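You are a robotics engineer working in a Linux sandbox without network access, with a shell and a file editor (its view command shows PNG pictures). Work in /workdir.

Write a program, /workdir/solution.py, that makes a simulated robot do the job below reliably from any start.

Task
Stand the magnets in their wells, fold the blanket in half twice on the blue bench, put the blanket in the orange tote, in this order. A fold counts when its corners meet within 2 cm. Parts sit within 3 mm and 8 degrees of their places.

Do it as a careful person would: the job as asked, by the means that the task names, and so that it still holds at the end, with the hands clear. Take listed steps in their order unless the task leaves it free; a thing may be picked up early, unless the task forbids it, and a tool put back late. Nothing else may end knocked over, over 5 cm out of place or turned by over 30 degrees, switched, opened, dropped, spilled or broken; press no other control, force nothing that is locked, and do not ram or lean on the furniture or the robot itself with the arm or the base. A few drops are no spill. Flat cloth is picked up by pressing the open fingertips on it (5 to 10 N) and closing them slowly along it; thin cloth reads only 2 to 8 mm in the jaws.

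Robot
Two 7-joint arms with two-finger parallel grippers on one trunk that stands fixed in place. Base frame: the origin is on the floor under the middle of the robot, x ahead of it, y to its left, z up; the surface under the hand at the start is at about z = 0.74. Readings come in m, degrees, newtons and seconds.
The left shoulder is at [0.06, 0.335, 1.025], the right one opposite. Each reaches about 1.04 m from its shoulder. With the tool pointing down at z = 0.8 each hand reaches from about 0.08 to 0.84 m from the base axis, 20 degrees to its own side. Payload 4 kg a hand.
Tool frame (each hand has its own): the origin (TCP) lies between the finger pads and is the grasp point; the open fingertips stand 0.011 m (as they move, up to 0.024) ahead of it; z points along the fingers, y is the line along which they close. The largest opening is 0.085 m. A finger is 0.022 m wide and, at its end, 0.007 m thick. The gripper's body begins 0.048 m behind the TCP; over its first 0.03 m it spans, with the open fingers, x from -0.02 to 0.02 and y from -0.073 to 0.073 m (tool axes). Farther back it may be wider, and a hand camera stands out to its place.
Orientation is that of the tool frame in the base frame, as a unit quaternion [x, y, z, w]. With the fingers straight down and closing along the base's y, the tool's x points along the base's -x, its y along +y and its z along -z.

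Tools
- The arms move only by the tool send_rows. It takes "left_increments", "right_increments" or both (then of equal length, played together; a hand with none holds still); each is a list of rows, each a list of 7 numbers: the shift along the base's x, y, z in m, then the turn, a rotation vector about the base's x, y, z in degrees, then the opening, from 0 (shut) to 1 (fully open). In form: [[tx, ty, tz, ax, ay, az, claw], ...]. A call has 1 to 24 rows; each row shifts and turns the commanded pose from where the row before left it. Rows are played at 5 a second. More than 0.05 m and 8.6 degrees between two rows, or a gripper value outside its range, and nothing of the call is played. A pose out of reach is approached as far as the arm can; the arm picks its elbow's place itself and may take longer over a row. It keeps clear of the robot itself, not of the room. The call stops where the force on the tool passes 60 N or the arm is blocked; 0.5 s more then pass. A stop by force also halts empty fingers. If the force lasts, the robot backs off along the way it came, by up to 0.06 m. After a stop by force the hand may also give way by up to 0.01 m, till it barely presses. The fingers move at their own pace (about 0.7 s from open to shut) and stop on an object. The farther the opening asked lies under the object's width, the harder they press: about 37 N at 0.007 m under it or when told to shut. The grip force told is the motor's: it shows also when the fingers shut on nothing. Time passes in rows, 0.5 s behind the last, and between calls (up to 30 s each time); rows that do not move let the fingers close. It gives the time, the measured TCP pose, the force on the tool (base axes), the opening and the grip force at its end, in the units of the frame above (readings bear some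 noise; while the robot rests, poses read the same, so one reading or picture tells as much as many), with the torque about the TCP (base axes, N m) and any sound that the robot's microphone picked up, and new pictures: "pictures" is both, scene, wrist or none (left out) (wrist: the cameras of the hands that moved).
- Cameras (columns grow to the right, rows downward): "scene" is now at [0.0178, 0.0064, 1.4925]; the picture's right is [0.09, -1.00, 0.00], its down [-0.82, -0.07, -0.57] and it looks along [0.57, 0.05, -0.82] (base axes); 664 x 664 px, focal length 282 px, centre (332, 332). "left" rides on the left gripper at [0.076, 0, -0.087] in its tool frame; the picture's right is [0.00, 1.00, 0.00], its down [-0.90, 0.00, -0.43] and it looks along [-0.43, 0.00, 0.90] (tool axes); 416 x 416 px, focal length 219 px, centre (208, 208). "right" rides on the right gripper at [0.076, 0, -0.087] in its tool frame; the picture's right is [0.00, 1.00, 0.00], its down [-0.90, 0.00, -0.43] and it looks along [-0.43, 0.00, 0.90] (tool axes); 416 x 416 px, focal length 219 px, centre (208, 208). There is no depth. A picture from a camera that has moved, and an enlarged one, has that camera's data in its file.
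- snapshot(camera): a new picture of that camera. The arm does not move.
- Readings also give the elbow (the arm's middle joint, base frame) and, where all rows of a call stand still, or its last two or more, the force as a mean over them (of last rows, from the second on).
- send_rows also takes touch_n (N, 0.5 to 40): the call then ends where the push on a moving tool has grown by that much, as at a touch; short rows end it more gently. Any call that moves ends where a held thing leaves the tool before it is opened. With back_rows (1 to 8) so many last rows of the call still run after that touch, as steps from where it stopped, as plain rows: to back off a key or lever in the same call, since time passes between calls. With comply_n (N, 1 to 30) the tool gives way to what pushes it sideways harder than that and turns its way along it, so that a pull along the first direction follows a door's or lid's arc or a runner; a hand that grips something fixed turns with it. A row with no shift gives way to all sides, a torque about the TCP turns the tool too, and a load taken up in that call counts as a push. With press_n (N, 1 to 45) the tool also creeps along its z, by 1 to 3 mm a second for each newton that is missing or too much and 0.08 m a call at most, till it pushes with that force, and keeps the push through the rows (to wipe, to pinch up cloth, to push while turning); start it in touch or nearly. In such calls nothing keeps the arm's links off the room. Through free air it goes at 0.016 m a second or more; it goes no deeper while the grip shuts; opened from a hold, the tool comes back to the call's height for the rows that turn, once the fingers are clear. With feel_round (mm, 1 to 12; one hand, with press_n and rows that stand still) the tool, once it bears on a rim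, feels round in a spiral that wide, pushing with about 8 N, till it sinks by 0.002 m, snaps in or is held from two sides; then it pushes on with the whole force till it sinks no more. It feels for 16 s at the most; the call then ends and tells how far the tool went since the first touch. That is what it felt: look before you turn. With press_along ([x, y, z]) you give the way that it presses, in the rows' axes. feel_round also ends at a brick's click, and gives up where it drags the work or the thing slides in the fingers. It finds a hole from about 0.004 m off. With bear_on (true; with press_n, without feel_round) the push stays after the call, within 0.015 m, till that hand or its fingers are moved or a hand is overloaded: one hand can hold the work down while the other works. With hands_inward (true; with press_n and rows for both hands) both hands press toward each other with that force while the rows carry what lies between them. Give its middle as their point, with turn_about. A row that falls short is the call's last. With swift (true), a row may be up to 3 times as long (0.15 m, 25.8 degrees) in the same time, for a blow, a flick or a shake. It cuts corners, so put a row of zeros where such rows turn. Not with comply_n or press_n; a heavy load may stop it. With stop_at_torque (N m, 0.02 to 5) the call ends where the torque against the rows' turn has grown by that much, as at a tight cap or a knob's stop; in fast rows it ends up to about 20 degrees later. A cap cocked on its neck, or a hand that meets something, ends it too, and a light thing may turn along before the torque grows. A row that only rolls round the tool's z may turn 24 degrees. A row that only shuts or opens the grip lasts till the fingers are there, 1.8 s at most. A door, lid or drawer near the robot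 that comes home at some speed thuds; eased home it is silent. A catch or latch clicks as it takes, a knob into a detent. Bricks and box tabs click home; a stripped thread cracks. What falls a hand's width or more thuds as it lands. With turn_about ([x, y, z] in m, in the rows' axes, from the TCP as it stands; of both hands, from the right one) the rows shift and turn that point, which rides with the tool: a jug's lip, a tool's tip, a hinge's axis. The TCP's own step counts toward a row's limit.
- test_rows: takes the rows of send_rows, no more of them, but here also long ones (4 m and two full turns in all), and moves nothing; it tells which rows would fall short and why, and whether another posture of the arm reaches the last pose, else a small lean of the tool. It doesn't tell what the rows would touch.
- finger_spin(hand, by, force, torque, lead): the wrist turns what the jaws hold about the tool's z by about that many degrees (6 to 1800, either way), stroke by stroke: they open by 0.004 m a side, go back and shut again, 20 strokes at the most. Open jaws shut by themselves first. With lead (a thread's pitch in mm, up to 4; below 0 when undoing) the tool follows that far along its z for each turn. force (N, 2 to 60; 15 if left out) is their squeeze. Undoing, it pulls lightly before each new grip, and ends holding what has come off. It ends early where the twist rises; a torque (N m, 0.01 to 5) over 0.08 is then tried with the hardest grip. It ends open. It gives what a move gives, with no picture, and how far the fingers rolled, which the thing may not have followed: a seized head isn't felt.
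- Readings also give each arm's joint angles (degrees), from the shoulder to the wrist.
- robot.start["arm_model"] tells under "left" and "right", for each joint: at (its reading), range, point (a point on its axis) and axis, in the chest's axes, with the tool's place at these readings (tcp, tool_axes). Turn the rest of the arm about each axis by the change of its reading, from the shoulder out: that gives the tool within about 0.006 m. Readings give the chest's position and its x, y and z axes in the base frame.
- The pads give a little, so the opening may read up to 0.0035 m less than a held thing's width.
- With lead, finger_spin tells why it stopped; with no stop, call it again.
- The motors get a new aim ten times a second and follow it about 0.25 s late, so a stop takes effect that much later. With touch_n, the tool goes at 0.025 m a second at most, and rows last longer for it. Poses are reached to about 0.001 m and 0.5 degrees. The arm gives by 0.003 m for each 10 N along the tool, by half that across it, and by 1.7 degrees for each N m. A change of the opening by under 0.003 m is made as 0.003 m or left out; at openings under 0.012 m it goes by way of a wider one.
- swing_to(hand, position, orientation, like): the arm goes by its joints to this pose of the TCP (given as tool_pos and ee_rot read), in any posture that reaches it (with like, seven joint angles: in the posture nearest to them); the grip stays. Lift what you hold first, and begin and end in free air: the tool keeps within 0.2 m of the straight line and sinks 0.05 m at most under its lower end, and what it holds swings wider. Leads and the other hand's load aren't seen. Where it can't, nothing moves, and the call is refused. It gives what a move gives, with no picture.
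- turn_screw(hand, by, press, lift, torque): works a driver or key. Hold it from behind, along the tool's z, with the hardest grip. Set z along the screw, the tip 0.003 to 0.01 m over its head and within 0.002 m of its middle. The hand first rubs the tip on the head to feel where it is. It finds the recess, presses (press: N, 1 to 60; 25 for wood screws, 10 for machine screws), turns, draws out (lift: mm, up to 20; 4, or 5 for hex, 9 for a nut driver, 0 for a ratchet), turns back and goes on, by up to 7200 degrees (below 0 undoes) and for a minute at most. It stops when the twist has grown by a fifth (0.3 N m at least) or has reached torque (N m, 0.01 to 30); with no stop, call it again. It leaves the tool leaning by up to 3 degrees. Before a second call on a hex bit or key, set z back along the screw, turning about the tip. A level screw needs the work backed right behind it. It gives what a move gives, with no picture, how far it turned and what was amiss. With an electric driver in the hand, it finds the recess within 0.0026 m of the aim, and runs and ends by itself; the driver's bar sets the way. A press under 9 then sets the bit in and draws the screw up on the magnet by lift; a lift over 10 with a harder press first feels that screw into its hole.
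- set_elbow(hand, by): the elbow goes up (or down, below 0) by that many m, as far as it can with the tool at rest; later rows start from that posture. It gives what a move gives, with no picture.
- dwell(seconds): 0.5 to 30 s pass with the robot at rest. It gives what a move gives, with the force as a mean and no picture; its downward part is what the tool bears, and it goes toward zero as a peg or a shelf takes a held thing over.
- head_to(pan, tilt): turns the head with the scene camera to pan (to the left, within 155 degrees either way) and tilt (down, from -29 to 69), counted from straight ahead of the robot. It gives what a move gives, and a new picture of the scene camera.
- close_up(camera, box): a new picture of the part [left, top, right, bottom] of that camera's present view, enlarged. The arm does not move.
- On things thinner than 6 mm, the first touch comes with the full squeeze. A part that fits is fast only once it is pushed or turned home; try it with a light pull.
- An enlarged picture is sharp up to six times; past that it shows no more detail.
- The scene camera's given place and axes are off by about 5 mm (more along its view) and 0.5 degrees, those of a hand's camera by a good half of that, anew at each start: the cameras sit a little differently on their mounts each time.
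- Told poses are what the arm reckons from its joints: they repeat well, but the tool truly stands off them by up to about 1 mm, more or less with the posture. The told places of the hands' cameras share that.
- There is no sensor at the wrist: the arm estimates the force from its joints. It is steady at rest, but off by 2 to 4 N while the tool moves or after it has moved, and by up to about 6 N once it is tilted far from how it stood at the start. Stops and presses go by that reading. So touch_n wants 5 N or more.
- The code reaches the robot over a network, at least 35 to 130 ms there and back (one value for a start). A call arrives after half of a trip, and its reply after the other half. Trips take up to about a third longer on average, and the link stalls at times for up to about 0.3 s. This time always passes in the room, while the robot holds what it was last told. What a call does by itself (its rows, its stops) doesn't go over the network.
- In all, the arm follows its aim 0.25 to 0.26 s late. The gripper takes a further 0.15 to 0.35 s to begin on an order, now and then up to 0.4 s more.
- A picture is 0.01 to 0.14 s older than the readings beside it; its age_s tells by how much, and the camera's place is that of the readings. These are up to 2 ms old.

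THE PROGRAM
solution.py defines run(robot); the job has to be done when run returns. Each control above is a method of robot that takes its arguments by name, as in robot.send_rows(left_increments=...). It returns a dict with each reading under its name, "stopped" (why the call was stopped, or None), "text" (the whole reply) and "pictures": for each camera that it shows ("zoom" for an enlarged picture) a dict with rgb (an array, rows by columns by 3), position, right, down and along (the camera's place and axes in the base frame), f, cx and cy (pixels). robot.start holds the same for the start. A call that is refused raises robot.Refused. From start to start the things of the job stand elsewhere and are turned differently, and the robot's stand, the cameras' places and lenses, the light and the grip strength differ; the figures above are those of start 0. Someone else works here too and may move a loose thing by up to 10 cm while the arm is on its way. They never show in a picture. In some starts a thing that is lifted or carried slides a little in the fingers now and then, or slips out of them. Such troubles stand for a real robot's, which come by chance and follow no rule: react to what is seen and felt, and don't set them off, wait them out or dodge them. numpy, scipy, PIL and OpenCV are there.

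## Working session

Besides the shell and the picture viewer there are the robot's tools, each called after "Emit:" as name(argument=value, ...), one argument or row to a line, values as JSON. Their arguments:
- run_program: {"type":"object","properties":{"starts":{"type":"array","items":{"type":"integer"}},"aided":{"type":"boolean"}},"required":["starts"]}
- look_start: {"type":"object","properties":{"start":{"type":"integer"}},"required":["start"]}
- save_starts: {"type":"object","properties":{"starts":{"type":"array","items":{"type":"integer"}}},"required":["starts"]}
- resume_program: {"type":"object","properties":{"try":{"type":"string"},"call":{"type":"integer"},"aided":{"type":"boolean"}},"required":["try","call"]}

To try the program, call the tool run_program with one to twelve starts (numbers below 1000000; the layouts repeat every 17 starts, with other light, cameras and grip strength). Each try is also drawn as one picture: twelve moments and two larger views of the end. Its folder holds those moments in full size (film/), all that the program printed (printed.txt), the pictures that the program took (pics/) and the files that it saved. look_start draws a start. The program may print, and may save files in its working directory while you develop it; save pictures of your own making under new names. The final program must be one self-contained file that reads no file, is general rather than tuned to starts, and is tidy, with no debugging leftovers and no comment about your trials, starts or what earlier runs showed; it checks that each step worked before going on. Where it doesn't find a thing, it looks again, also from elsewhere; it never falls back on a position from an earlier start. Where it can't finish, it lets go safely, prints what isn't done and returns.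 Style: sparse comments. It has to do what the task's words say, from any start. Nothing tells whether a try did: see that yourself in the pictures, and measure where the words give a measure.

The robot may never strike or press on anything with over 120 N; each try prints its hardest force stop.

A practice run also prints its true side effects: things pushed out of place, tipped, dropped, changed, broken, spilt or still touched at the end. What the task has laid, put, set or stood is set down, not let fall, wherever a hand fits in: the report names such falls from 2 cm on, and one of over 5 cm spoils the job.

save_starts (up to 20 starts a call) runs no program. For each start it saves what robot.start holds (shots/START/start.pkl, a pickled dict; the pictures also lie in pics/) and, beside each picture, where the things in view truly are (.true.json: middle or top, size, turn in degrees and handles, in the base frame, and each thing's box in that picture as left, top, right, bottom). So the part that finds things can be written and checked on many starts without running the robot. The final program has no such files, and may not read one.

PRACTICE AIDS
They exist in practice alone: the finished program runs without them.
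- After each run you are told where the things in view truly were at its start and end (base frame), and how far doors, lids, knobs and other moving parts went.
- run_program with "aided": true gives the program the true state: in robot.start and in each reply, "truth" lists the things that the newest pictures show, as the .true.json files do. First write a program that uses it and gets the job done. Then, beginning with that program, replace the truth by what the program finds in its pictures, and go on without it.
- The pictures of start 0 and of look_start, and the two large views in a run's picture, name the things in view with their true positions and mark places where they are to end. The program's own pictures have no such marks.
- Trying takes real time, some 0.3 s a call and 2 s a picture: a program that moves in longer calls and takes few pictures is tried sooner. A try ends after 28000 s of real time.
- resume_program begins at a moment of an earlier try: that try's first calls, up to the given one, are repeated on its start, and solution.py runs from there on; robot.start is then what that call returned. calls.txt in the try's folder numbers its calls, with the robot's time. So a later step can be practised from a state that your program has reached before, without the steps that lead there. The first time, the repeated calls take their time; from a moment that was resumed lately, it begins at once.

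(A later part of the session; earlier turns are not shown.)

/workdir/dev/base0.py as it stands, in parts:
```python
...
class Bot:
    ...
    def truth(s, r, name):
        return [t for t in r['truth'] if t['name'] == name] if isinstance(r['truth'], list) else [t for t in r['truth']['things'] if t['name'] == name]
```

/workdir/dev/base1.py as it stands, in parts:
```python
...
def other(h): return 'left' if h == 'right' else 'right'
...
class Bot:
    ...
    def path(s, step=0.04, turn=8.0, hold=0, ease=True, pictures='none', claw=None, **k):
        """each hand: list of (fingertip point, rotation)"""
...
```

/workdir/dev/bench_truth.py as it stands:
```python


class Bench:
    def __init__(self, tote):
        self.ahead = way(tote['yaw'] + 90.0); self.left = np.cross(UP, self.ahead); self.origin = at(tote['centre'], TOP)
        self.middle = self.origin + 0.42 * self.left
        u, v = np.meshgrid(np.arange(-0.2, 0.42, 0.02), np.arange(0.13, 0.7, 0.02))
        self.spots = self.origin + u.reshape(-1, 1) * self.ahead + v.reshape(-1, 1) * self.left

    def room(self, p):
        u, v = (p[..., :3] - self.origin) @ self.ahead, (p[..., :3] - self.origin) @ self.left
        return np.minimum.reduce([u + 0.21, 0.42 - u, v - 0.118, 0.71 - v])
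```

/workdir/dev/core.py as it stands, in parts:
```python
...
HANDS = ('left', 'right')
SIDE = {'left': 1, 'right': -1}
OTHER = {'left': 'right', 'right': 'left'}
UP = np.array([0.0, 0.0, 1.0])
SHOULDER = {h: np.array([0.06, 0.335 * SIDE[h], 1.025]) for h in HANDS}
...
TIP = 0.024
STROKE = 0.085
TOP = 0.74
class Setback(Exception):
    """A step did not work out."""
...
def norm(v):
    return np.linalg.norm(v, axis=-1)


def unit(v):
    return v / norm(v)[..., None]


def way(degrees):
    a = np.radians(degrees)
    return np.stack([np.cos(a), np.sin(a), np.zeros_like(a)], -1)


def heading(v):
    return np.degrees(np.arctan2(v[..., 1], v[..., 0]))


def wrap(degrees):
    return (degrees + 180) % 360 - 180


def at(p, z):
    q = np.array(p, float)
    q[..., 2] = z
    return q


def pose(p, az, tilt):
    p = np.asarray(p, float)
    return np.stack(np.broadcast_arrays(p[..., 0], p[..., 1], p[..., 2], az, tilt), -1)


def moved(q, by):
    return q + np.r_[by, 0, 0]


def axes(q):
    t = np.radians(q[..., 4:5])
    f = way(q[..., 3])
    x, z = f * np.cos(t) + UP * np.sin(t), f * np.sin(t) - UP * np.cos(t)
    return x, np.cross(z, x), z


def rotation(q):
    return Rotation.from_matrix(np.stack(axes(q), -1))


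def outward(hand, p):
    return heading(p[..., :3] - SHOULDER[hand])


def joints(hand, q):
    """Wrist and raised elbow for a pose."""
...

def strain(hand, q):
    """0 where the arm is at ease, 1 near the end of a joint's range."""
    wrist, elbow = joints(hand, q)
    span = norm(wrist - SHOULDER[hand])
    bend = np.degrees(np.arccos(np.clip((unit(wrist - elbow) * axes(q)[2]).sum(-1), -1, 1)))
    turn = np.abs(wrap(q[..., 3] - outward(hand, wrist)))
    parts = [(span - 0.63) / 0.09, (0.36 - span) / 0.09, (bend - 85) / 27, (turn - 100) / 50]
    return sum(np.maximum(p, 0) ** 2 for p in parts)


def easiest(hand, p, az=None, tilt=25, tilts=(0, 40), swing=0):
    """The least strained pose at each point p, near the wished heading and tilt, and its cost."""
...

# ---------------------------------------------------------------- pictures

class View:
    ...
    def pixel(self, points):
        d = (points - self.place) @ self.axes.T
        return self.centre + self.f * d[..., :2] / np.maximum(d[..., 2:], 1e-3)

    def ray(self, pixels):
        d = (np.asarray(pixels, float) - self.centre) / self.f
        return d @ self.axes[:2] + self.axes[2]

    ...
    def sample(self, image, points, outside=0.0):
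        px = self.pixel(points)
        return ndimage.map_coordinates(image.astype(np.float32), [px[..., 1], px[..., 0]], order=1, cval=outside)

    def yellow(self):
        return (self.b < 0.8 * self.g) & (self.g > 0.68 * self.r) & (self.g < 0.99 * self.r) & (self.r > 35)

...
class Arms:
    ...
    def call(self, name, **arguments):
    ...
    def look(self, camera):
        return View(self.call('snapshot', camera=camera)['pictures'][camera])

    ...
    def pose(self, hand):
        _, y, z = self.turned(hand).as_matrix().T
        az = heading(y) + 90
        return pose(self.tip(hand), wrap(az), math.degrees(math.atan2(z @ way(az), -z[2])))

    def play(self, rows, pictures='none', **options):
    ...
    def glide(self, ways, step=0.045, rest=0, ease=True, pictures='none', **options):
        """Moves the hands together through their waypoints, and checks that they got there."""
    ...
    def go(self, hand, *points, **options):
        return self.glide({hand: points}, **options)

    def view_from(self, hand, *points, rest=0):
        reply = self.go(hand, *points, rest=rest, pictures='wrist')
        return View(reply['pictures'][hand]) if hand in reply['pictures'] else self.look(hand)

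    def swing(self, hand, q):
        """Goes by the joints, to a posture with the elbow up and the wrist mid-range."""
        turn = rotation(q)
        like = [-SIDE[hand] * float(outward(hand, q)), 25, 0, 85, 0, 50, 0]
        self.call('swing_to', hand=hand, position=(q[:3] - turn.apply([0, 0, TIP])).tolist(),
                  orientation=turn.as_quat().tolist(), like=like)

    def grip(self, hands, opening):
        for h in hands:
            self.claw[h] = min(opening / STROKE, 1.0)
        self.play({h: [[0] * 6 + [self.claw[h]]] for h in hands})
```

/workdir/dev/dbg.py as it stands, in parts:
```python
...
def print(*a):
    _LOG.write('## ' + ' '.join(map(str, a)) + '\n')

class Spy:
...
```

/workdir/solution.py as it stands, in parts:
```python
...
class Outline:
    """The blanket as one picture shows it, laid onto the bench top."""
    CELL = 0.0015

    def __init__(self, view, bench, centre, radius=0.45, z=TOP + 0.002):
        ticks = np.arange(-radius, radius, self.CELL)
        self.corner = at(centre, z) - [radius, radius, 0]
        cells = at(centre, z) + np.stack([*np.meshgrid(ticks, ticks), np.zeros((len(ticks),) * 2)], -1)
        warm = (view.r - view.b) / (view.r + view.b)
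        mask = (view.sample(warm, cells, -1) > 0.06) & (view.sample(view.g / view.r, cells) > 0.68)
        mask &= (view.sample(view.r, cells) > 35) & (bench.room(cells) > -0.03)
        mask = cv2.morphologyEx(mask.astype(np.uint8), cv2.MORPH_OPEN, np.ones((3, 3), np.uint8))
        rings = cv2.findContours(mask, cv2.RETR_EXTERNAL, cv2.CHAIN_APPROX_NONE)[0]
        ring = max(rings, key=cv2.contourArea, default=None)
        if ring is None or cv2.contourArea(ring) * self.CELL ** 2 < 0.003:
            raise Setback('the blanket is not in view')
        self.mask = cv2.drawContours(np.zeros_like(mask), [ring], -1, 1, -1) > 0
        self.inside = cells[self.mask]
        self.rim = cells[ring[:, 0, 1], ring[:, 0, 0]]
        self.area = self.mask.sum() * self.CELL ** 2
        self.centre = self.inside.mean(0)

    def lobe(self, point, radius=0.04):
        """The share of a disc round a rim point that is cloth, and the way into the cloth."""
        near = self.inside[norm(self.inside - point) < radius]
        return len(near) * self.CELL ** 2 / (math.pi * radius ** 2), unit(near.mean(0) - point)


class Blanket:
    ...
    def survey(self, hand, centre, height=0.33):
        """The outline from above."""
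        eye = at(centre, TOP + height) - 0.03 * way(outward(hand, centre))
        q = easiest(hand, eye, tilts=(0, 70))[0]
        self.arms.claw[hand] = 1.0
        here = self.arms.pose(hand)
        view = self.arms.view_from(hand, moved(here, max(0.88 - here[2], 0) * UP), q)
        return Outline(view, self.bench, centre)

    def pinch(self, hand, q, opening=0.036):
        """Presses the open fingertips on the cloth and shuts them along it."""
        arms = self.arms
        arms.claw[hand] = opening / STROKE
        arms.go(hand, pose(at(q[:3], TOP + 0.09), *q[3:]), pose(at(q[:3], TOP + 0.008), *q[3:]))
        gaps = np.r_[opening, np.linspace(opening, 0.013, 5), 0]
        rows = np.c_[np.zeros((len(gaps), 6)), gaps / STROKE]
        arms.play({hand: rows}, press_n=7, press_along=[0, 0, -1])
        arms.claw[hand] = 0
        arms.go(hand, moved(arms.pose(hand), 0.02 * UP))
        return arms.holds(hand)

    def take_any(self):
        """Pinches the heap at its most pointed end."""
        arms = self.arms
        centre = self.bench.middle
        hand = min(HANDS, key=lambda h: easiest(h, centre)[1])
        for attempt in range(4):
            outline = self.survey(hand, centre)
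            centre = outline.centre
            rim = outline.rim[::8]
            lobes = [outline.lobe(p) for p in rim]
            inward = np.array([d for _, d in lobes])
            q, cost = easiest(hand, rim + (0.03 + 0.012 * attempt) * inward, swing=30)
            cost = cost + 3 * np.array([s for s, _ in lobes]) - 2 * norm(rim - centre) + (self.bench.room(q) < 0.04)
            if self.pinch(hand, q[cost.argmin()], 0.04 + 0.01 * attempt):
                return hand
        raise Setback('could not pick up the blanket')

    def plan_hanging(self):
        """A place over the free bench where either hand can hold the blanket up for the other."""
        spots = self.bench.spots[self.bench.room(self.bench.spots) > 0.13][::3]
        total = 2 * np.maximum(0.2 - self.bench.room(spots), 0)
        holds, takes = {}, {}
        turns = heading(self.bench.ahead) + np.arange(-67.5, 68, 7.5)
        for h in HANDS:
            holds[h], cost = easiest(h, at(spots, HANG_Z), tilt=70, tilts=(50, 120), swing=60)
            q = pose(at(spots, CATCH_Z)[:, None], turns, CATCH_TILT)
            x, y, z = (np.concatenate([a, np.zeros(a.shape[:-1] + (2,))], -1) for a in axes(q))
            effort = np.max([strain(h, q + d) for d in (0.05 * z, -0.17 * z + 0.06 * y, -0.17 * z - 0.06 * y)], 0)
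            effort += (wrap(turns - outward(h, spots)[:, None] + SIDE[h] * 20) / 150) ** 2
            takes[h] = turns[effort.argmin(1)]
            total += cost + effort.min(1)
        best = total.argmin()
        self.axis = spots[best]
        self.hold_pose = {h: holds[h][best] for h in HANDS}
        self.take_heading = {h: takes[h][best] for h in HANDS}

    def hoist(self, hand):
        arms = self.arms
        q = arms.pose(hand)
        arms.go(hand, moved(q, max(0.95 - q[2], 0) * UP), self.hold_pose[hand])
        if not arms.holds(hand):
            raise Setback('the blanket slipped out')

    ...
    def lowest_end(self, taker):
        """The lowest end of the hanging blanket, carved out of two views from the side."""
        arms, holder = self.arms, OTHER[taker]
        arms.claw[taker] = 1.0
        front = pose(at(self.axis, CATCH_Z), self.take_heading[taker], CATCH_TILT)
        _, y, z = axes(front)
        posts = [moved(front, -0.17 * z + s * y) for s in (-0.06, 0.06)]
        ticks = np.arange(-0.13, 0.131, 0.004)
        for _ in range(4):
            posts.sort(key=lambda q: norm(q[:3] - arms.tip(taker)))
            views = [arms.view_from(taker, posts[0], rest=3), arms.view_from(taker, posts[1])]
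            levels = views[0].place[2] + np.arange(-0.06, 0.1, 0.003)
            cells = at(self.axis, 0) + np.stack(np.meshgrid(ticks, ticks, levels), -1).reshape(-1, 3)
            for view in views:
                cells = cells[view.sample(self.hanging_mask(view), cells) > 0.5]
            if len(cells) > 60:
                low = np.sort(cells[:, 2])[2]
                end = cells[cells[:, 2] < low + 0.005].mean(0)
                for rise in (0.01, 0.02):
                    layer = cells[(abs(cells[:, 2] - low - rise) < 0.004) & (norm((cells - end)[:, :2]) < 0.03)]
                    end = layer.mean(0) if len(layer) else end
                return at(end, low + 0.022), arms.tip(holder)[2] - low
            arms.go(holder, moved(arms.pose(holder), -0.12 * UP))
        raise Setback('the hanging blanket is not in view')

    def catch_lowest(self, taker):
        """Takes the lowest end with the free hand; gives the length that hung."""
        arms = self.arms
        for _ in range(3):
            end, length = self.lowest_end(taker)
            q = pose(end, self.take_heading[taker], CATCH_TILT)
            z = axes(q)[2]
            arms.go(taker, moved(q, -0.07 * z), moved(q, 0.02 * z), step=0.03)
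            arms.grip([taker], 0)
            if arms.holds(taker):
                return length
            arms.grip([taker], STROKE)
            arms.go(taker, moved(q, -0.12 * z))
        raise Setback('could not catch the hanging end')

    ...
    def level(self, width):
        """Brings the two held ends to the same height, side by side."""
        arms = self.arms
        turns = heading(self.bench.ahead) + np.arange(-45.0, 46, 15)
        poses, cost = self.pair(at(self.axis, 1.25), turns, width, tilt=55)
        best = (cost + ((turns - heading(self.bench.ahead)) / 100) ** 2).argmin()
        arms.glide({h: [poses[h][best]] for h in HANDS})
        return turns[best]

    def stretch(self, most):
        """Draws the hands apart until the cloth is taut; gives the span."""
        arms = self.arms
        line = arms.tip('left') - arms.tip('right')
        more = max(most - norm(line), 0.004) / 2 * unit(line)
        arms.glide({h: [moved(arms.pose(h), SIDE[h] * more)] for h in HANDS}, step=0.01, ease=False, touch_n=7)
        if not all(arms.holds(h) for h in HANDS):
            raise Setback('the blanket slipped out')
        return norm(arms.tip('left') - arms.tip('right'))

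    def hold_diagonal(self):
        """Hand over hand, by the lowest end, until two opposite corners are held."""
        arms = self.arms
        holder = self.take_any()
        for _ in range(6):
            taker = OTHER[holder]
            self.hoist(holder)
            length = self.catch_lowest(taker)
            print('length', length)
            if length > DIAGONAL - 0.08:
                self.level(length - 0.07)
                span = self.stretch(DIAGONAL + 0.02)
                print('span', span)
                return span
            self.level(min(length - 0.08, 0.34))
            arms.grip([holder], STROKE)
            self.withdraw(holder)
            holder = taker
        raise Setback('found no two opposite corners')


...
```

View /workdir/v/a.png

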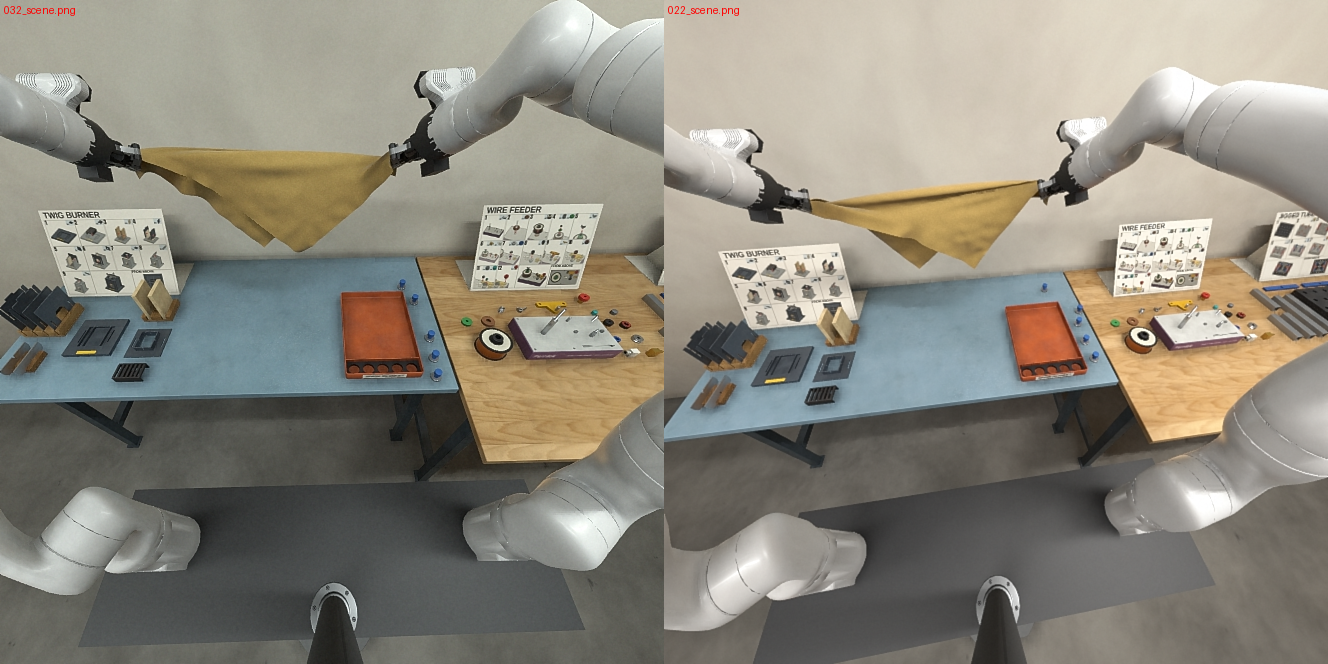

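```bash
cd /workdir && python3 - <<'E'
import re
s=open('dev/core.py').read()
old=s[s.index("    def swing(self, hand, q):"):s.index("    def grip(self, hands, opening):")]
new='''    def swing(self, hand, q):
        """Goes by the joints, to a posture with the elbow up and the wrist mid-range."""
        turn = rotation(q)
        self.call('swing_to', hand=hand, position=(q[:3] - turn.apply([0, 0, TIP])).tolist(),
                  orientation=turn.as_quat().tolist(), like=posture(hand, q))
        if norm(self.tip(hand) - q[:3]) > 0.02:
            raise Setback('a hand did not get to its place')

    def at_ease(self, hand):
        off = np.abs(np.subtract(self.now[hand + '_joint angles'], posture(hand, self.pose(hand))))
        return off.max() < 60

'''
s=s.replace(old,new)
s=s.replace('''def strain(hand, q):''','''def posture(hand, q):
    """Rough joint angles for a pose, with the elbow up."""
    wrist, elbow = joints(hand, q)
    az = outward(hand, wrist)
    upper, fore, tool = (math.degrees(math.atan2(v @ way(az), v[2])) % 360
                         for v in (elbow - SHOULDER[hand], wrist - elbow, axes(q)[2]))
    return [float(a) for a in (-SIDE[hand] * az, wrap(upper), 0, wrap(fore - upper), 0, wrap(tool - fore), 0)]


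def strain(hand, q):''')
open('dev/core.py','w').write(s)
E
cat > dev/cloth.py <<'E'


# ---------------------------------------------------------------- the blanket

SHORT, LONG = 0.35, 0.48
DIAGONAL = math.hypot(SHORT, LONG)
HANG_Z, CATCH_Z, CATCH_TILT = 1.54, 0.985, 95
INSET, PLEAT = 0.016, 0.028


class Frame:
    """A place and a way on the bench top; several at once if they are arrays."""

    def __init__(self, origin, az):
        self.origin, self.az = origin, az
        self.ahead, self.left = way(az), way(az + 90)

    def __call__(self, ahead, left=0.0, up=0.0):
        return self.origin + ahead * self.ahead + left * self.left + up * UP

    def __getitem__(self, index):
        return Frame(self.origin[index], self.az[index])


class Outline:
    """The blanket as one picture shows it, laid onto the bench top."""
    CELL = 0.0015

    def __init__(self, view, bench, centre, radius=0.45, z=TOP + 0.002):
        ticks = np.arange(-radius, radius, self.CELL)
        cells = at(centre, z) + np.stack([*np.meshgrid(ticks, ticks), np.zeros((len(ticks),) * 2)], -1)
        warm = (view.r - view.b) / (view.r + view.b)
        mask = (view.sample(warm, cells, -1) > 0.06) & (view.sample(view.g / view.r, cells) > 0.68)
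        mask &= (view.sample(view.r, cells) > 35) & (bench.room(cells) > -0.03)
        mask = cv2.morphologyEx(mask.astype(np.uint8), cv2.MORPH_OPEN, np.ones((3, 3), np.uint8))
        rings = cv2.findContours(mask, cv2.RETR_EXTERNAL, cv2.CHAIN_APPROX_NONE)[0]
        ring = max(rings, key=cv2.contourArea, default=None)
        if ring is None or cv2.contourArea(ring) * self.CELL ** 2 < 0.001:
            raise Setback('the blanket is not in view')
        self.mask = cv2.drawContours(np.zeros_like(mask), [ring], -1, 1, -1) > 0
        self.inside = cells[self.mask]
        self.rim = cells[ring[:, 0, 1], ring[:, 0, 0]]
        self.area = self.mask.sum() * self.CELL ** 2
        self.centre = self.inside.mean(0)

    def lobe(self, point, radius=0.04):
        """The share of a disc round a rim point that is cloth, and the way into the cloth."""
        near = self.inside[norm(self.inside - point) < radius]
        return len(near) * self.CELL ** 2 / (math.pi * radius ** 2), unit(near.mean(0) - point)

    def corner(self, toward):
        """The corner that stands out most that way, the way into it, and whether it lies flat and square."""
        index = (self.rim @ toward).argmax()
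        tip = self.rim[index]
        ring = np.roll(self.rim, -index, 0)
        lines = []
        for side in (ring[4:36], ring[-4:-36:-1]):
            mean = side.mean(0)
            along = np.linalg.svd(side - mean)[2][0]
            lines.append((mean, along * np.sign(along @ (mean - tip))))
        (p, a), (q, b) = lines
        if abs(a @ b) < 0.35:
            meet = p + a * np.linalg.lstsq(np.c_[a, -b], q - p, rcond=None)[0][0]
            if norm(meet - tip) < 0.008:
                return meet, unit(a + b), True
        return tip, self.lobe(tip)[1], False


class Blanket:
    def __init__(self, arms, bench):
        self.arms, self.bench = arms, bench
        self.plan_hanging()
        self.plan_flaps()
        self.plan_folding()

    # Where to work

    def frames(self, footprint):
        """All frames in which the points (ahead, left, margin) lie on free bench."""
        spots = self.bench.spots
        turns = heading(self.bench.ahead) + np.arange(-45.0, 46, 7.5)
        every = Frame(np.repeat(spots, len(turns), 0), np.tile(turns, len(spots)))
        lack = np.max([margin - self.bench.room(every(a, s)) for a, s, margin in footprint], 0)
        fitting = np.flatnonzero(lack <= max(np.sort(lack)[10], 0))
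        return every[fitting[::1 + len(fitting) // 1200]]

    def plan_hanging(self):
        """A place over the free bench where either hand can hold the blanket up for the other."""
        spots = self.bench.spots[self.bench.room(self.bench.spots) > 0.13][::3]
        total = 2 * np.maximum(0.2 - self.bench.room(spots), 0)
        holds, takes = {}, {}
        turns = heading(self.bench.ahead) + np.arange(-67.5, 68, 7.5)
        for h in HANDS:
            holds[h], cost = easiest(h, at(spots, HANG_Z), tilt=70, tilts=(50, 120), swing=60)
            q = pose(at(spots, CATCH_Z)[:, None], turns, CATCH_TILT)
            x, y, z = (np.concatenate([a, np.zeros(a.shape[:-1] + (2,))], -1) for a in axes(q))
            effort = np.max([strain(h, q + d) for d in (0.05 * z, -0.17 * z + 0.06 * y, -0.17 * z - 0.06 * y)], 0)
            effort += (wrap(turns - outward(h, spots)[:, None] + SIDE[h] * 20) / 150) ** 2
            takes[h] = turns[effort.argmin(1)]
            total += cost + effort.min(1)
        best = total.argmin()
        self.axis = spots[best]
        self.hold_pose = {h: holds[h][best] for h in HANDS}
        self.take_heading = {h: takes[h][best] for h in HANDS}

    def plan_flaps(self):
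        """Where to lay the blanket when it hangs from its diagonal, and which hand then keeps its corner."""
        f = self.frames([(a, s * w, m) for s in (1, -1) for a, w, m in ((0, 0.27, 0.02), (0.24, 0.12, 0.06))])
        cost = sum(easiest(h, f(a, SIDE[h] * 0.27, up), tilts=tilts)[1] for h in HANDS
                   for a, up, tilts in ((0.3, 0.25, (20, 70)), (0, 0.06, (0, 40))))
        picking = np.array([easiest(OTHER[h], f(0.22, SIDE[h] * 0.08))[1] for h in HANDS])
        best = (cost + 2 * picking.min(0)).argmin()
        self.flaps, self.keeper = f[best], HANDS[picking[:, best].argmin()]

    def plan_folding(self):
        """The middle of the first crease."""
        f = self.frames([(a, s * SHORT / 2, 0.03) for s in (1, -1) for a in (0, 0.28)])
        cost = sum(easiest(h, f(a, SIDE[h] * 0.15, up), f.az, tilts=tilts)[1] for h in HANDS
                   for a, up, tilts in ((0.36, 0.48, (20, 70)), (0, 0.2, (0, 50)), (0.28, 0, (10, 35))))
        self.crease = f[cost.argmin()]

    # Single moves

    def rest_pose(self, hand):
        p = SHOULDER[hand] + 0.5 * way(outward(hand, self.bench.middle) + SIDE[hand] * 40)
        return pose(at(p, 1.06), outward(hand, p), 25)

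    def check_hold(self, *hands):
        if not all(self.arms.holds(h) for h in hands or HANDS):
            raise Setback('the blanket slipped out')

    def eye(self, hand, centre, height, az=None):
        """A pose from which the hand's camera looks down on a point."""
        az = outward(hand, centre) if az is None else az
        return easiest(hand, at(centre, TOP + height) - 0.03 * way(az), az, tilts=(0, 70))[0]

    def survey(self, hand, centre, height=0.33, radius=0.45):
        """The outline from above."""
        self.arms.claw[hand] = 1.0
        here = self.arms.pose(hand)
        view = self.arms.view_from(hand, moved(here, max(0.88 - here[2], 0) * UP), self.eye(hand, centre, height))
        return Outline(view, self.bench, centre, radius)

    def pinch(self, poses, opening):
        """Presses the open fingertips on the cloth and shuts them along it."""
        arms = self.arms
        ways = {}
        for h, q in poses.items():
            arms.claw[h] = opening / STROKE
            ways[h] = [pose(at(q[:3], TOP + up), *q[3:]) for up in (0.06, 0.008)]
        arms.glide(ways)
        gaps = np.r_[opening, np.linspace(opening, 0.013, 5), 0]
        rows = np.c_[np.zeros((len(gaps), 6)), gaps / STROKE]
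        arms.play({h: rows for h in poses}, press_n=7, press_along=[0, 0, -1])
        for h in poses:
            arms.claw[h] = 0
        arms.glide({h: [moved(arms.pose(h), 0.02 * UP)] for h in poses})
        return all(arms.holds(h) for h in poses)

    def carry(self, frame, width, stations, facing=None, **options):
        """Moves both hands side by side through stations (ahead, up, tilt) of a frame."""
        ways = {h: [easiest(h, frame(a, SIDE[h] * width / 2, up), facing, tilt, (0, 40 + min(150 * up, 60)))[0]
                    for a, up, tilt in stations] for h in HANDS}
        reply = self.arms.glide(ways, **options)
        self.check_hold()
        return reply

    def span(self):
        return norm(self.arms.tip('left') - self.arms.tip('right'))

    def stretch(self, most):
        """Draws the hands apart until the cloth is taut; gives the span."""
        arms = self.arms
        line = arms.tip('left') - arms.tip('right')
        more = max(most - norm(line), 0.004) / 2 * unit(line)
        arms.glide({h: [moved(arms.pose(h), SIDE[h] * more)] for h in HANDS}, step=0.01, ease=False, touch_n=7)
        self.check_hold()
        return self.span()

    # From the heap to a short edge

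    def take_any(self):
        """Pinches the heap at its most pointed end."""
        centre = self.bench.middle
        hand = min(HANDS, key=lambda h: easiest(h, centre)[1])
        for attempt in range(4):
            outline = self.survey(hand, centre)
            centre = outline.centre
            rim = outline.rim[::8]
            lobes = [outline.lobe(p) for p in rim]
            inward = np.array([d for _, d in lobes])
            q, cost = easiest(hand, rim + (0.03 + 0.012 * attempt) * inward, swing=30)
            cost = cost + 3 * np.array([s for s, _ in lobes]) - 2 * norm(rim - centre) + (self.bench.room(q) < 0.04)
            if self.pinch({hand: q[cost.argmin()]}, 0.04 + 0.01 * attempt):
                return hand
        raise Setback('could not pick up the blanket')

    def hoist(self, hand):
        arms = self.arms
        q = arms.pose(hand)
        arms.go(hand, moved(q, max(0.95 - q[2], 0) * UP), self.hold_pose[hand])
        self.check_hold(hand)

    def hanging_mask(self, view):
        labels, _ = ndimage.label(view.yellow())
        x = view.pixel(at(self.axis, view.place[2] + 0.1))[0]
        strip = labels[:6, max(int(x) - 110, 0):int(x) + 110]
        counts = np.bincount(strip.ravel(), minlength=2)[1:]
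        return ndimage.binary_dilation(np.isin(labels, 1 + np.flatnonzero(counts > 12)))

    def level_with_eye(self, taker):
        """Lowers the blanket until its end is level with the free hand's camera."""
        arms, holder = self.arms, OTHER[taker]
        for _ in range(5):
            view = arms.look(taker)
            rows, columns = np.nonzero(self.hanging_mask(view))
            rise = 0.14
            if len(rows) > 50:
                rays = view.ray(np.c_[columns, rows])
                rise = (rays[:, 2] / norm(rays[:, :2])).min() * norm((self.axis - view.place)[:2])
            if abs(rise) < 0.012:
                return view
            arms.go(holder, moved(arms.pose(holder), -rise * UP), rest=2)
            self.check_hold(holder)
        raise Setback('the hanging blanket is not in view')

    def lowest_end(self, taker):
        """The lowest end of the hanging blanket, carved out of two views from the side."""
        arms = self.arms
        front = pose(at(self.axis, CATCH_Z), self.take_heading[taker], CATCH_TILT)
        _, y, z = axes(front)
        first, second = (moved(front, -0.17 * z + SIDE[taker] * s * y) for s in (-0.06, 0.06))
        if norm(arms.tip(taker) - first[:3]) < 0.2:
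            arms.go(taker, first)
        else:
            arms.swing(taker, first)
        views = [self.level_with_eye(taker), arms.view_from(taker, second)]
        ticks = np.arange(-0.13, 0.131, 0.004)
        levels = views[0].place[2] + np.arange(-0.03, 0.06, 0.003)
        cells = at(self.axis, 0) + np.stack(np.meshgrid(ticks, ticks, levels), -1).reshape(-1, 3)
        for view in views:
            cells = cells[view.sample(self.hanging_mask(view), cells) > 0.5]
        if len(cells) < 30:
            raise Setback('the hanging blanket is not in view')
        low = np.sort(cells[:, 2])[2]
        end = cells[cells[:, 2] < low + 0.005].mean(0)
        for rise in (0.01, 0.02):
            layer = cells[(abs(cells[:, 2] - low - rise) < 0.004) & (norm((cells - end)[:, :2]) < 0.03)]
            end = layer.mean(0) if len(layer) else end
        return at(end, low)

    def catch_lowest(self, taker):
        """Takes the lowest end with the free hand; gives the length that hung."""
        arms = self.arms
        for attempt in range(3):
            end = self.lowest_end(taker)
            print('end', end)
            q = pose(end + (0.022 + 0.008 * attempt) * UP, self.take_heading[taker], CATCH_TILT)
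            z = axes(q)[2]
            arms.go(taker, moved(q, -0.08 * z), moved(q, (0.025 + 0.012 * attempt) * z), step=0.03)
            arms.grip([taker], 0)
            if arms.holds(taker):
                return arms.tip(OTHER[taker])[2] - end[2]
            arms.grip([taker], STROKE)
            arms.go(taker, moved(q, -0.12 * z))
        raise Setback('could not catch the hanging end')

    def level(self, width):
        """Brings the two held ends to the same height, side by side."""
        f = Frame(self.axis, heading(self.bench.ahead) + np.arange(-45.0, 46, 15))
        cost = sum(easiest(h, f(0, SIDE[h] * width / 2, 0.5), None, 55, (0, 90))[1] for h in HANDS)
        best = (cost + ((f.az - self.flaps.az) / 100) ** 2).argmin()
        self.carry(Frame(self.axis, f.az[best]), width, [(0, 0.5, 55)])

    def leave_to(self, holder):
        """The other hand lets go and gets out of the way."""
        arms, hand = self.arms, OTHER[holder]
        arms.grip([hand], STROKE)
        q = arms.pose(hand)
        arms.go(hand, moved(q, -0.05 * axes(q)[2]), moved(q, -0.05 * axes(q)[2] + 0.08 * way(q[3] + SIDE[hand] * 90)))

    def hold_diagonal(self, holder):
        """Hand over hand, by the lowest end, until two opposite corners are held."""
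        for _ in range(5):
            taker = OTHER[holder]
            self.hoist(holder)
            length = self.catch_lowest(taker)
            print('length', length)
            self.level(length - 0.02 if length > DIAGONAL - 0.15 else min(length - 0.06, 0.34))
            if length > DIAGONAL - 0.15 and self.stretch(DIAGONAL + 0.02) > DIAGONAL - 0.075:
                print('span', self.span())
                return
            self.leave_to(taker)
            holder = taker
        raise Setback('found no two opposite corners')

    def take_flap(self):
        """Lays the two free corners on the bench and changes one hand over to the one next to the other hand."""
        arms, f, keeper = self.arms, self.flaps, self.keeper
        picker = OTHER[keeper]
        self.carry(f, self.span() - 0.01, [(0.3, 0.27, 45), (0.27, 0.21, 40), (0.15, 0.15, 30), (0, 0.05, 25)],
                   step=0.035)
        arms.grip([picker], STROKE)
        q = arms.pose(picker)
        arms.go(picker, moved(q, 0.12 * UP))
        if not arms.at_ease(picker):
            arms.swing(picker, self.rest_pose(picker))
        for attempt in range(3):
            outline = self.survey(picker, f(0.18, SIDE[keeper] * 0.02), 0.25, 0.25)
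            tip, inward, square = outline.corner(way(f.az + SIDE[keeper] * 25))
            print('flap', tip, inward, square)
            q = easiest(picker, tip + (0.027 + 0.01 * attempt) * inward, heading(-inward), swing=30)[0]
            if self.pinch({picker: q}, PLEAT + 0.008 * attempt):
                return
        raise Setback('could not pinch a corner')

    def hold_short_edge(self):
        holder = self.take_any()
        for _ in range(3):
            self.hold_diagonal(holder)
            self.take_flap()
            self.arms.glide({h: [moved(self.arms.pose(h), 0.12 * UP)] for h in HANDS})
            self.carry(self.crease, SHORT - 0.09, [(0.25, 0.55, 55)])
            span = self.stretch(SHORT + 0.02)
            print('edge', span)
            if SHORT - 0.085 < span < SHORT:
                return
            holder = OTHER[self.keeper]
            self.leave_to(holder)
        raise Setback('could not get hold of a short edge')

    # Folding

    def spread(self, width, laid):
        """Draws the hanging blanket's lower end flat on the bench; gives its corners."""
        f, arms = self.crease, self.arms
        hang = LONG - INSET
        stations = [(laid + 0.08, hang + 0.04, 50), (laid + 0.06, hang, 50), (laid - 0.07, hang - 0.06, 40),
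                    (0, hang - laid, 30)]
        reply = self.carry(f, width, stations, f.az, step=0.035, pictures='wrist')
        corners = {}
        for h in HANDS:
            outline = Outline(View(reply['pictures'][h]), self.bench, f(laid, SIDE[h] * SHORT / 2), 0.13)
            corners[h] = outline.corner(way(f.az + SIDE[h] * 45))
        print('spread', corners)
        return corners

    def lay_out(self):
        f, arms = self.crease, self.arms
        width = self.span() - 0.008
        self.spread(width, 0.28)
        self.carry(f, width, [(0.09, 0.11, 30), (0.16, 0.015, 30)], f.az, step=0.03)
        arms.grip(HANDS, 0.04)
        arms.glide({h: [moved(arms.pose(h), 0.12 * UP)] for h in HANDS}, pictures='both')
E
cat > dev/t1.py <<'E'

def run(robot):
    robot = Spy(robot)
    try:
        arms = Arms(robot)
        bench = Bench(robot.truth['tote'])
        t=_time.time()
        b = Blanket(arms, bench)
        print('plan', _time.time()-t, b.axis, b.take_heading, b.flaps.origin, b.flaps.az, b.keeper, b.crease.origin, b.crease.az)
        for h in HANDS: arms.swing(h, b.rest_pose(h))
        b.hold_short_edge()
        arms.look('scene')
        b.lay_out()
    except Exception:
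        print(_tb.format_exc())
        arms.look('scene')
E
cat dev/core.py dev/bench_truth.py dev/cloth.py > /tmp/m.py
cat > dev/chk_plan.py <<'E'
import sys, json, time, pickle
sys.path.insert(0,'/tmp')
from m import *
np.set_printoptions(precision=2,suppress=True,linewidth=200)
for s in [0,2,3,4,5,1,7,9,14,15]:
    T={t['name']:t for t in (lambda d: d if isinstance(d,list) else d['things'])(json.load(open(f'/workdir/shots/{s}/pics/000_scene.true.json')))}
    bench=Bench(T['tote']); t=time.time()
    b=Blanket(None,bench)
    uv=lambda p: np.array([(p-bench.origin)@bench.ahead,(p-bench.origin)@bench.left])
    H=heading(bench.ahead)
    f=b.flaps; c=b.crease
    print(s,'%.1fs'%(time.time()-t),'axis',uv(b.axis),'flaps',uv(f.origin),f.az-H,b.keeper,np.array([easiest(h,f(a,SIDE[h]*.27,up),tilts=(0,60))[1] for h in HANDS for a,up in((.3,.25),(0,.06))]),'%.2f'%easiest(OTHER[b.keeper],f(.22,SIDE[b.keeper]*.08))[1],'crease',uv(c.origin),c.az-H,np.array([easiest(h, c(a, SIDE[h] * 0.15, up), c.az, tilts=tilts)[1] for h in HANDS for a, up, tilts in ((0.36, 0.48, (20, 70)), (0, 0.2, (0, 50)), (0.28, 0, (10, 35)))]))
print(posture('left',b.rest_pose('left')),posture('right',b.rest_pose('right')))
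E
python3 dev/chk_plan.py
```

```text
0 0.1s axis [0.06 0.31] flaps [-0.14  0.41] -7.5 right [0.02 0.   0.02 0.  ] 0.00 crease [-0.16  0.33] 0.0 [0.14 0.   0.   0.56 0.   0.02]
2 0.1s axis [0.06 0.25] flaps [-0.18  0.41] 0.0 right [0.   0.   0.04 0.  ] 0.00 crease [-0.16  0.33] 0.0 [0.14 0.   0.   1.02 0.   0.16]
3 0.1s axis [0.06 0.31] flaps [-0.14  0.41] -7.5 right [0.02 0.   0.   0.  ] 0.00 crease [-0.16  0.33] 0.0 [0.14 0.   0.   0.35 0.   0.  ]
4 0.1s axis [-0.06  0.51] flaps [0.02 0.33] 45.0 left [0.32 0.   0.14 0.  ] 0.00 crease [-0.06  0.33] 37.5 [4.41 0.01 2.95 0.22 0.   0.  ]
5 0.1s axis [0.12 0.33] flaps [-0.06  0.41] -7.5 right [0.02 0.   0.   0.  ] 0.00 crease [-0.16  0.33] 0.0 [0.1  0.02 0.   0.14 0.   0.  ]
1 0.1s axis [0.18 0.33] flaps [-0.02  0.41] -7.5 right [0.02 0.   0.   0.01] 0.00 crease [-0.16  0.35] 0.0 [0.05 0.04 0.   0.1  0.   0.  ]
7 0.1s axis [0.12 0.47] flaps [-0.02  0.41] 0.0 left [0.01 0.01 0.   0.02] 0.00 crease [-0.16  0.45] 0.0 [0.07 0.01 0.   0.06 0.02 0.  ]
9 0.1s axis [0.18 0.49] flaps [0.02 0.41] 0.0 left [0.01 0.   0.   0.02] 0.00 crease [-0.16  0.49] 0.0 [0.04 0.02 0.   0.04 0.05 0.  ]
14 0.1s axis [0.06 0.33] flaps [-0.12  0.41] -7.5 right [0.02 0.   0.   0.  ] 0.00 crease [-0.16  0.33] 0.0 [0.14 0.   0.   0.27 0.   0.  ]
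15 0.1s axis [0.06 0.35] flaps [-0.12  0.41] -7.5 right [0.02 0.   0.   0.01] 0.00 crease [-0.16  0.33] 0.0 [0.14 0.   0.   0.22 0.   0.  ]
[-22.18111108547722, 7.610972362057822, 0.0, 97.24199438669666, 0.0, 50.147033251245546, 0.0] [1.1859251657096443, 7.610972362057822, 0.0, 97.24199438669666, 0.0, 50.14703325124552, 0.0]
```

```bash
cd /workdir && cat > build.sh <<'E'
#!/bin/sh
cat dev/core.py dev/bench_truth.py dev/cloth.py dev/dbg.py ${1:-dev/t1.py} > solution.py && python3 -m py_compile solution.py
E
chmod +x build.sh && ./build.sh
```

```text
(no output)
```

Emit:
run_program(
  starts=[0,1,2,7,9,13],
  aided=true,
)

```text
start 0: the program ran to its end; ended at 175 s after 59 calls; force stops 0; side effects: none; picture: runs/007_start0/film.png
truly, at the start (base frame, m): magnet middle [0.465, -0.28, 0.757], turned -68.0 degrees; magnet middle [0.524, -0.27, 0.757], turned -90.0 degrees; magnet middle [0.585, -0.275, 0.757], turned -85.0 degrees; magnet middle [0.642, -0.289, 0.757], turned -78.0 degrees; magnet middle [0.853, -0.202, 0.757], turned 141.0 degrees; blanket middle [0.613, 0.373, 0.76], its own corners [[0.459, 0.328, 0.741], [0.58, 0.3, 0.741], [0.656, 0.43, 0.741], [0.667, 0.32, 0.741]], 25% lying open; orange tote top [0.647, -0.115, 0.744], turned -90.0 degrees; small wire spool middle [0.55, -0.478, 0.769], turned -90.0 degrees; spool washer middle [0.66, -0.435, 0.745], turned -90.0 degrees; tote middle [0.62, -0.115, 0.756], turned -90.0 degrees; brake disc middle [0.66, -0.51, 0.745], turned -90.0 degrees; brake spring middle [0.71, -0.575, 0.75], turned -90.0 degrees
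truly, at the end (base frame, m): magnet middle [0.465, -0.28, 0.757], turned -68.0 degrees; magnet middle [0.524, -0.27, 0.757], turned -90.0 degrees; magnet middle [0.585, -0.275, 0.757], turned -85.0 degrees; magnet middle [0.642, -0.289, 0.757], turned -78.0 degrees; blanket middle [0.704, 0.06, 0.771], its own corners [[0.751, 0.11, 0.741], [0.805, 0.073, 0.741], [0.606, 0.165, 0.742], [0.717, -0.035, 0.745]], 16% lying open; blue bench top [0.725, 0.384, 0.74], turned 90.0 degrees; orange tote top [0.647, -0.115, 0.744], turned -90.0 degrees; tote middle [0.62, -0.115, 0.756], turned -90.0 degrees; firebrick liner middle [0.74, 0.624, 0.803], turned -90.0 degrees

start 1: the program ran to its end; ended at 232 s after 77 calls; force stops 0; side effects: none; picture: runs/007_start1/film.png
truly, at the start (base frame, m): magnet middle [0.575, -0.422, 0.757], turned 58.0 degrees; magnet middle [0.352, -0.42, 0.757], turned 84.0 degrees; magnet middle [0.464, -0.437, 0.757], turned -59.0 degrees; magnet middle [0.646, -0.451, 0.757], turned -143.0 degrees; magnet middle [0.78, -0.303, 0.757], turned -150.0 degrees; blanket middle [0.621, 0.149, 0.76], its own corners [[0.463, 0.176, 0.741], [0.582, 0.106, 0.741], [0.682, 0.225, 0.746], [0.626, 0.102, 0.741]], 23% lying open; blue bench top [0.625, 0.234, 0.74], turned 90.0 degrees; orange tote top [0.548, -0.265, 0.744], turned -90.0 degrees; spool washer middle [0.56, -0.585, 0.745], turned -90.0 degrees; small wire spool middle [0.45, -0.628, 0.769], turned -90.0 degrees; tote middle [0.52, -0.265, 0.756], turned -90.0 degrees; brake disc middle [0.56, -0.66, 0.745], turned -90.0 degrees; brake spring middle [0.61, -0.725, 0.75], turned -90.0 degrees; wing nut middle [0.61, -0.795, 0.75], turned -90.0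 degrees
truly, at the end (base frame, m): magnet middle [0.575, -0.422, 0.757], turned 58.0 degrees; magnet middle [0.352, -0.42, 0.757], turned 84.0 degrees; magnet middle [0.464, -0.437, 0.757], turned -59.0 degrees; magnet middle [0.646, -0.451, 0.757], turned -143.0 degrees; magnet middle [0.78, -0.303, 0.757], turned -150.0 degrees; blanket middle [0.468, 0.088, 0.743], its own corners [[0.596, -0.086, 0.741], [0.591, 0.27, 0.744], [0.553, 0.213, 0.744], [0.574, -0.077, 0.743]], 51% lying open; blue bench top [0.625, 0.234, 0.74], turned 90.0 degrees; orange tote top [0.548, -0.265, 0.744], turned -90.0 degrees; tote middle [0.52, -0.265, 0.756], turned -90.0 degrees; firebrick liner middle [0.64, 0.474, 0.803], turned -90.0 degrees; flue top middle [0.5, 0.497, 0.75], turned -90.0 degrees; fire grate middle [0.38, 0.5, 0.752], turned 0.0 degrees; liner comb middle [0.64, 0.5, 0.752], turned -90.0 degrees; firebrick liner middle [0.64, 0.526, 0.803], turned -90.0 degrees

start 2: the program ran to its end; ended at 172 s after 60 calls; force stops 0; side effects: spark blanket is still touched; picture: runs/007_start2/film.png
truly, at the start (base frame, m): magnet middle [0.494, -0.23, 0.757], turned -92.0 degrees; magnet middle [0.55, -0.253, 0.757], turned 2.0 degrees; magnet middle [0.622, -0.236, 0.757], turned -80.0 degrees; magnet middle [0.886, -0.148, 0.757], turned -121.0 degrees; magnet middle [0.778, -0.253, 0.757], turned -119.0 degrees; blanket middle [0.64, 0.321, 0.765], its own corners [[0.501, 0.353, 0.741], [0.606, 0.287, 0.741], [0.72, 0.382, 0.741], [0.679, 0.27, 0.756]], 19% lying open; blue bench top [0.725, 0.434, 0.74], turned 90.0 degrees; orange tote top [0.648, -0.065, 0.744], turned -90.0 degrees; tote middle [0.62, -0.065, 0.756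], turned -90.0 degrees; small wire spool middle [0.55, -0.428, 0.769], turned -90.0 degrees; spool washer middle [0.66, -0.385, 0.745], turned -90.0 degrees; brake disc middle [0.66, -0.46, 0.745], turned -90.0 degrees; brake spring middle [0.71, -0.525, 0.75], turned -90.0 degrees
truly, at the end (base frame, m): magnet middle [0.494, -0.23, 0.757], turned -92.0 degrees; magnet middle [0.55, -0.253, 0.757], turned 2.0 degrees; magnet middle [0.622, -0.236, 0.757], turned -80.0 degrees; magnet middle [0.886, -0.148, 0.757], turned -121.0 degrees; magnet middle [0.778, -0.253, 0.757], turned -119.0 degrees; blanket middle [0.698, 0.071, 1.073], its own corners [[0.69, 0.099, 1.267], [0.756, 0.106, 1.076], [0.663, -0.01, 0.805], [0.771, 0.081, 0.897]], 13% lying open; blue bench top [0.725, 0.434, 0.74], turned 90.0 degrees; orange tote top [0.648, -0.065, 0.744], turned -90.0 degrees

start 7: the program ran to its end; ended at 64 s after 20 calls; force stops 0; side effects: spark blanket is still touched; picture: runs/007_start7/film.png
truly, at the start (base frame, m): magnet middle [0.383, -0.619, 0.757], turned -81.0 degrees; magnet middle [0.45, -0.63, 0.757], turned -93.0 degrees; magnet middle [0.521, -0.64, 0.757], turned -110.0 degrees; magnet middle [0.626, -0.649, 0.757], turned 128.0 degrees; magnet middle [0.79, -0.635, 0.757], turned 82.0 degrees; blanket middle [0.647, -0.032, 0.764], its own corners [[0.502, -0.005, 0.741], [0.597, -0.083, 0.741], [0.716, 0.001, 0.743], [0.658, -0.046, 0.776]], 22% lying open; blue bench top [0.625, 0.034, 0.74], turned 90.0 degrees; orange tote top [0.548, -0.465, 0.744], turned -90.0 degrees; tote middle [0.52, -0.465, 0.756], turned -90.0 degrees; spool washer middle [0.56, -0.785, 0.745], turned -90.0 degrees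; small wire spool middle [0.45, -0.828, 0.769], turned -90.0 degrees; fire grate middle [0.38, 0.3, 0.752], turned 0.0 degrees; brake disc middle [0.56, -0.86, 0.745], turned -90.0 degrees; flue top middle [0.5, 0.297, 0.75], turned -90.0 degrees
truly, at the end (base frame, m): magnet middle [0.383, -0.619, 0.757], turned -81.0 degrees; magnet middle [0.45, -0.63, 0.757], turned -93.0 degrees; magnet middle [0.521, -0.64, 0.757], turned -110.0 degrees; magnet middle [0.626, -0.649, 0.757], turned 128.0 degrees; magnet middle [0.79, -0.635, 0.757], turned 82.0 degrees; blanket middle [0.643, -0.12, 1.112], its own corners [[0.674, -0.068, 0.842], [0.573, -0.065, 0.97], [0.606, -0.156, 1.341], [0.641, -0.171, 1.082]], 8% lying open; blue bench top [0.625, 0.034, 0.74], turned 90.0 degrees; orange tote top [0.548, -0.465, 0.744], turned -90.0 degrees

start 9: the program ran to its end; ended at 171 s after 57 calls; force stops 0; side effects: spark blanket is still touched; picture: runs/007_start9/film.png
truly, at the start (base frame, m): magnet middle [0.514, -0.682, 0.757], turned -70.0 degrees; magnet middle [0.336, -0.682, 0.757], turned 54.0 degrees; magnet middle [0.782, -0.639, 0.757], turned -75.0 degrees; magnet middle [0.451, -0.679, 0.757], turned 142.0 degrees; magnet middle [0.697, -0.604, 0.757], turned -121.0 degrees; blanket middle [0.542, -0.132, 0.761], its own corners [[0.39, -0.113, 0.741], [0.503, -0.157, 0.741], [0.607, -0.084, 0.741], [0.527, -0.178, 0.744]], 23% lying open; blue bench top [0.575, -0.016, 0.74], turned 90.0 degrees; orange tote top [0.497, -0.515, 0.744], turned -90.0 degrees; tote middle [0.47, -0.515, 0.756], turned -90.0 degrees; fire grate middle [0.33, 0.25, 0.752], turned 0.0 degrees; spool washer middle [0.51, -0.835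, 0.745], turned -90.0 degrees; flue top middle [0.45, 0.247, 0.75], turned -90.0 degrees; firebrick liner middle [0.59, 0.224, 0.803], turned -90.0 degrees; small wire spool middle [0.4, -0.878, 0.769], turned -90.0 degrees; firebrick liner middle [0.59, 0.276, 0.803], turned -90.0 degrees; brake disc middle [0.51, -0.91, 0.745], turned -90.0 degrees
truly, at the end (base frame, m): magnet middle [0.514, -0.682, 0.757], turned -70.0 degrees; magnet middle [0.336, -0.682, 0.757], turned 54.0 degrees; magnet middle [0.782, -0.639, 0.757], turned -75.0 degrees; magnet middle [0.451, -0.679, 0.757], turned 142.0 degrees; magnet middle [0.697, -0.604, 0.757], turned -121.0 degrees; blanket middle [0.657, -0.022, 1.256], its own corners [[0.632, -0.063, 1.107], [0.631, 0.02, 0.986], [0.613, -0.021, 1.214], [0.686, 0.002, 1.525]], 12% lying open; blue bench top [0.575, -0.016, 0.74], turned 90.0 degrees; orange tote top [0.497, -0.515, 0.744], turned -90.0 degrees

start 13: the program ran to its end; ended at 87 s after 24 calls; force stops 0; side effects: spark blanket is still touched; picture: runs/007_start13/film.png
truly, at the start (base frame, m): magnet middle [0.593, -0.337, 0.757], turned -62.0 degrees; magnet middle [0.446, -0.322, 0.757], turned 61.0 degrees; magnet middle [0.514, -0.332, 0.757], turned -58.0 degrees; magnet middle [0.847, -0.289, 0.757], turned -79.0 degrees; magnet middle [0.764, -0.321, 0.757], turned -75.0 degrees; blanket middle [0.657, 0.248, 0.761], its own corners [[0.514, 0.231, 0.741], [0.618, 0.191, 0.741], [0.706, 0.341, 0.741], [0.697, 0.222, 0.785]], 21% lying open; blue bench top [0.725, 0.334, 0.74], turned 90.0 degrees; orange tote top [0.648, -0.165, 0.744], turned -90.0 degrees; tote middle [0.62, -0.165, 0.756], turned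 -90.0 degrees; small wire spool middle [0.55, -0.528, 0.769], turned -90.0 degrees; spool washer middle [0.66, -0.485, 0.745], turned -90.0 degrees; brake disc middle [0.66, -0.56, 0.745], turned -90.0 degrees; brake spring middle [0.71, -0.625, 0.75], turned -90.0 degrees
truly, at the end (base frame, m): magnet middle [0.593, -0.337, 0.757], turned -62.0 degrees; magnet middle [0.446, -0.322, 0.757], turned 61.0 degrees; magnet middle [0.514, -0.332, 0.757], turned -58.0 degrees; magnet middle [0.847, -0.289, 0.757], turned -79.0 degrees; magnet middle [0.764, -0.321, 0.757], turned -75.0 degrees; blanket middle [0.72, -0.05, 1.06], its own corners [[0.71, 0.017, 1.273], [0.708, -0.058, 1.037], [0.783, -0.137, 0.802], [0.664, -0.16, 0.952]], 18% lying open; blue bench top [0.725, 0.334, 0.74], turned 90.0 degrees; orange tote top [0.648, -0.165, 0.744], turned -90.0 degrees
```

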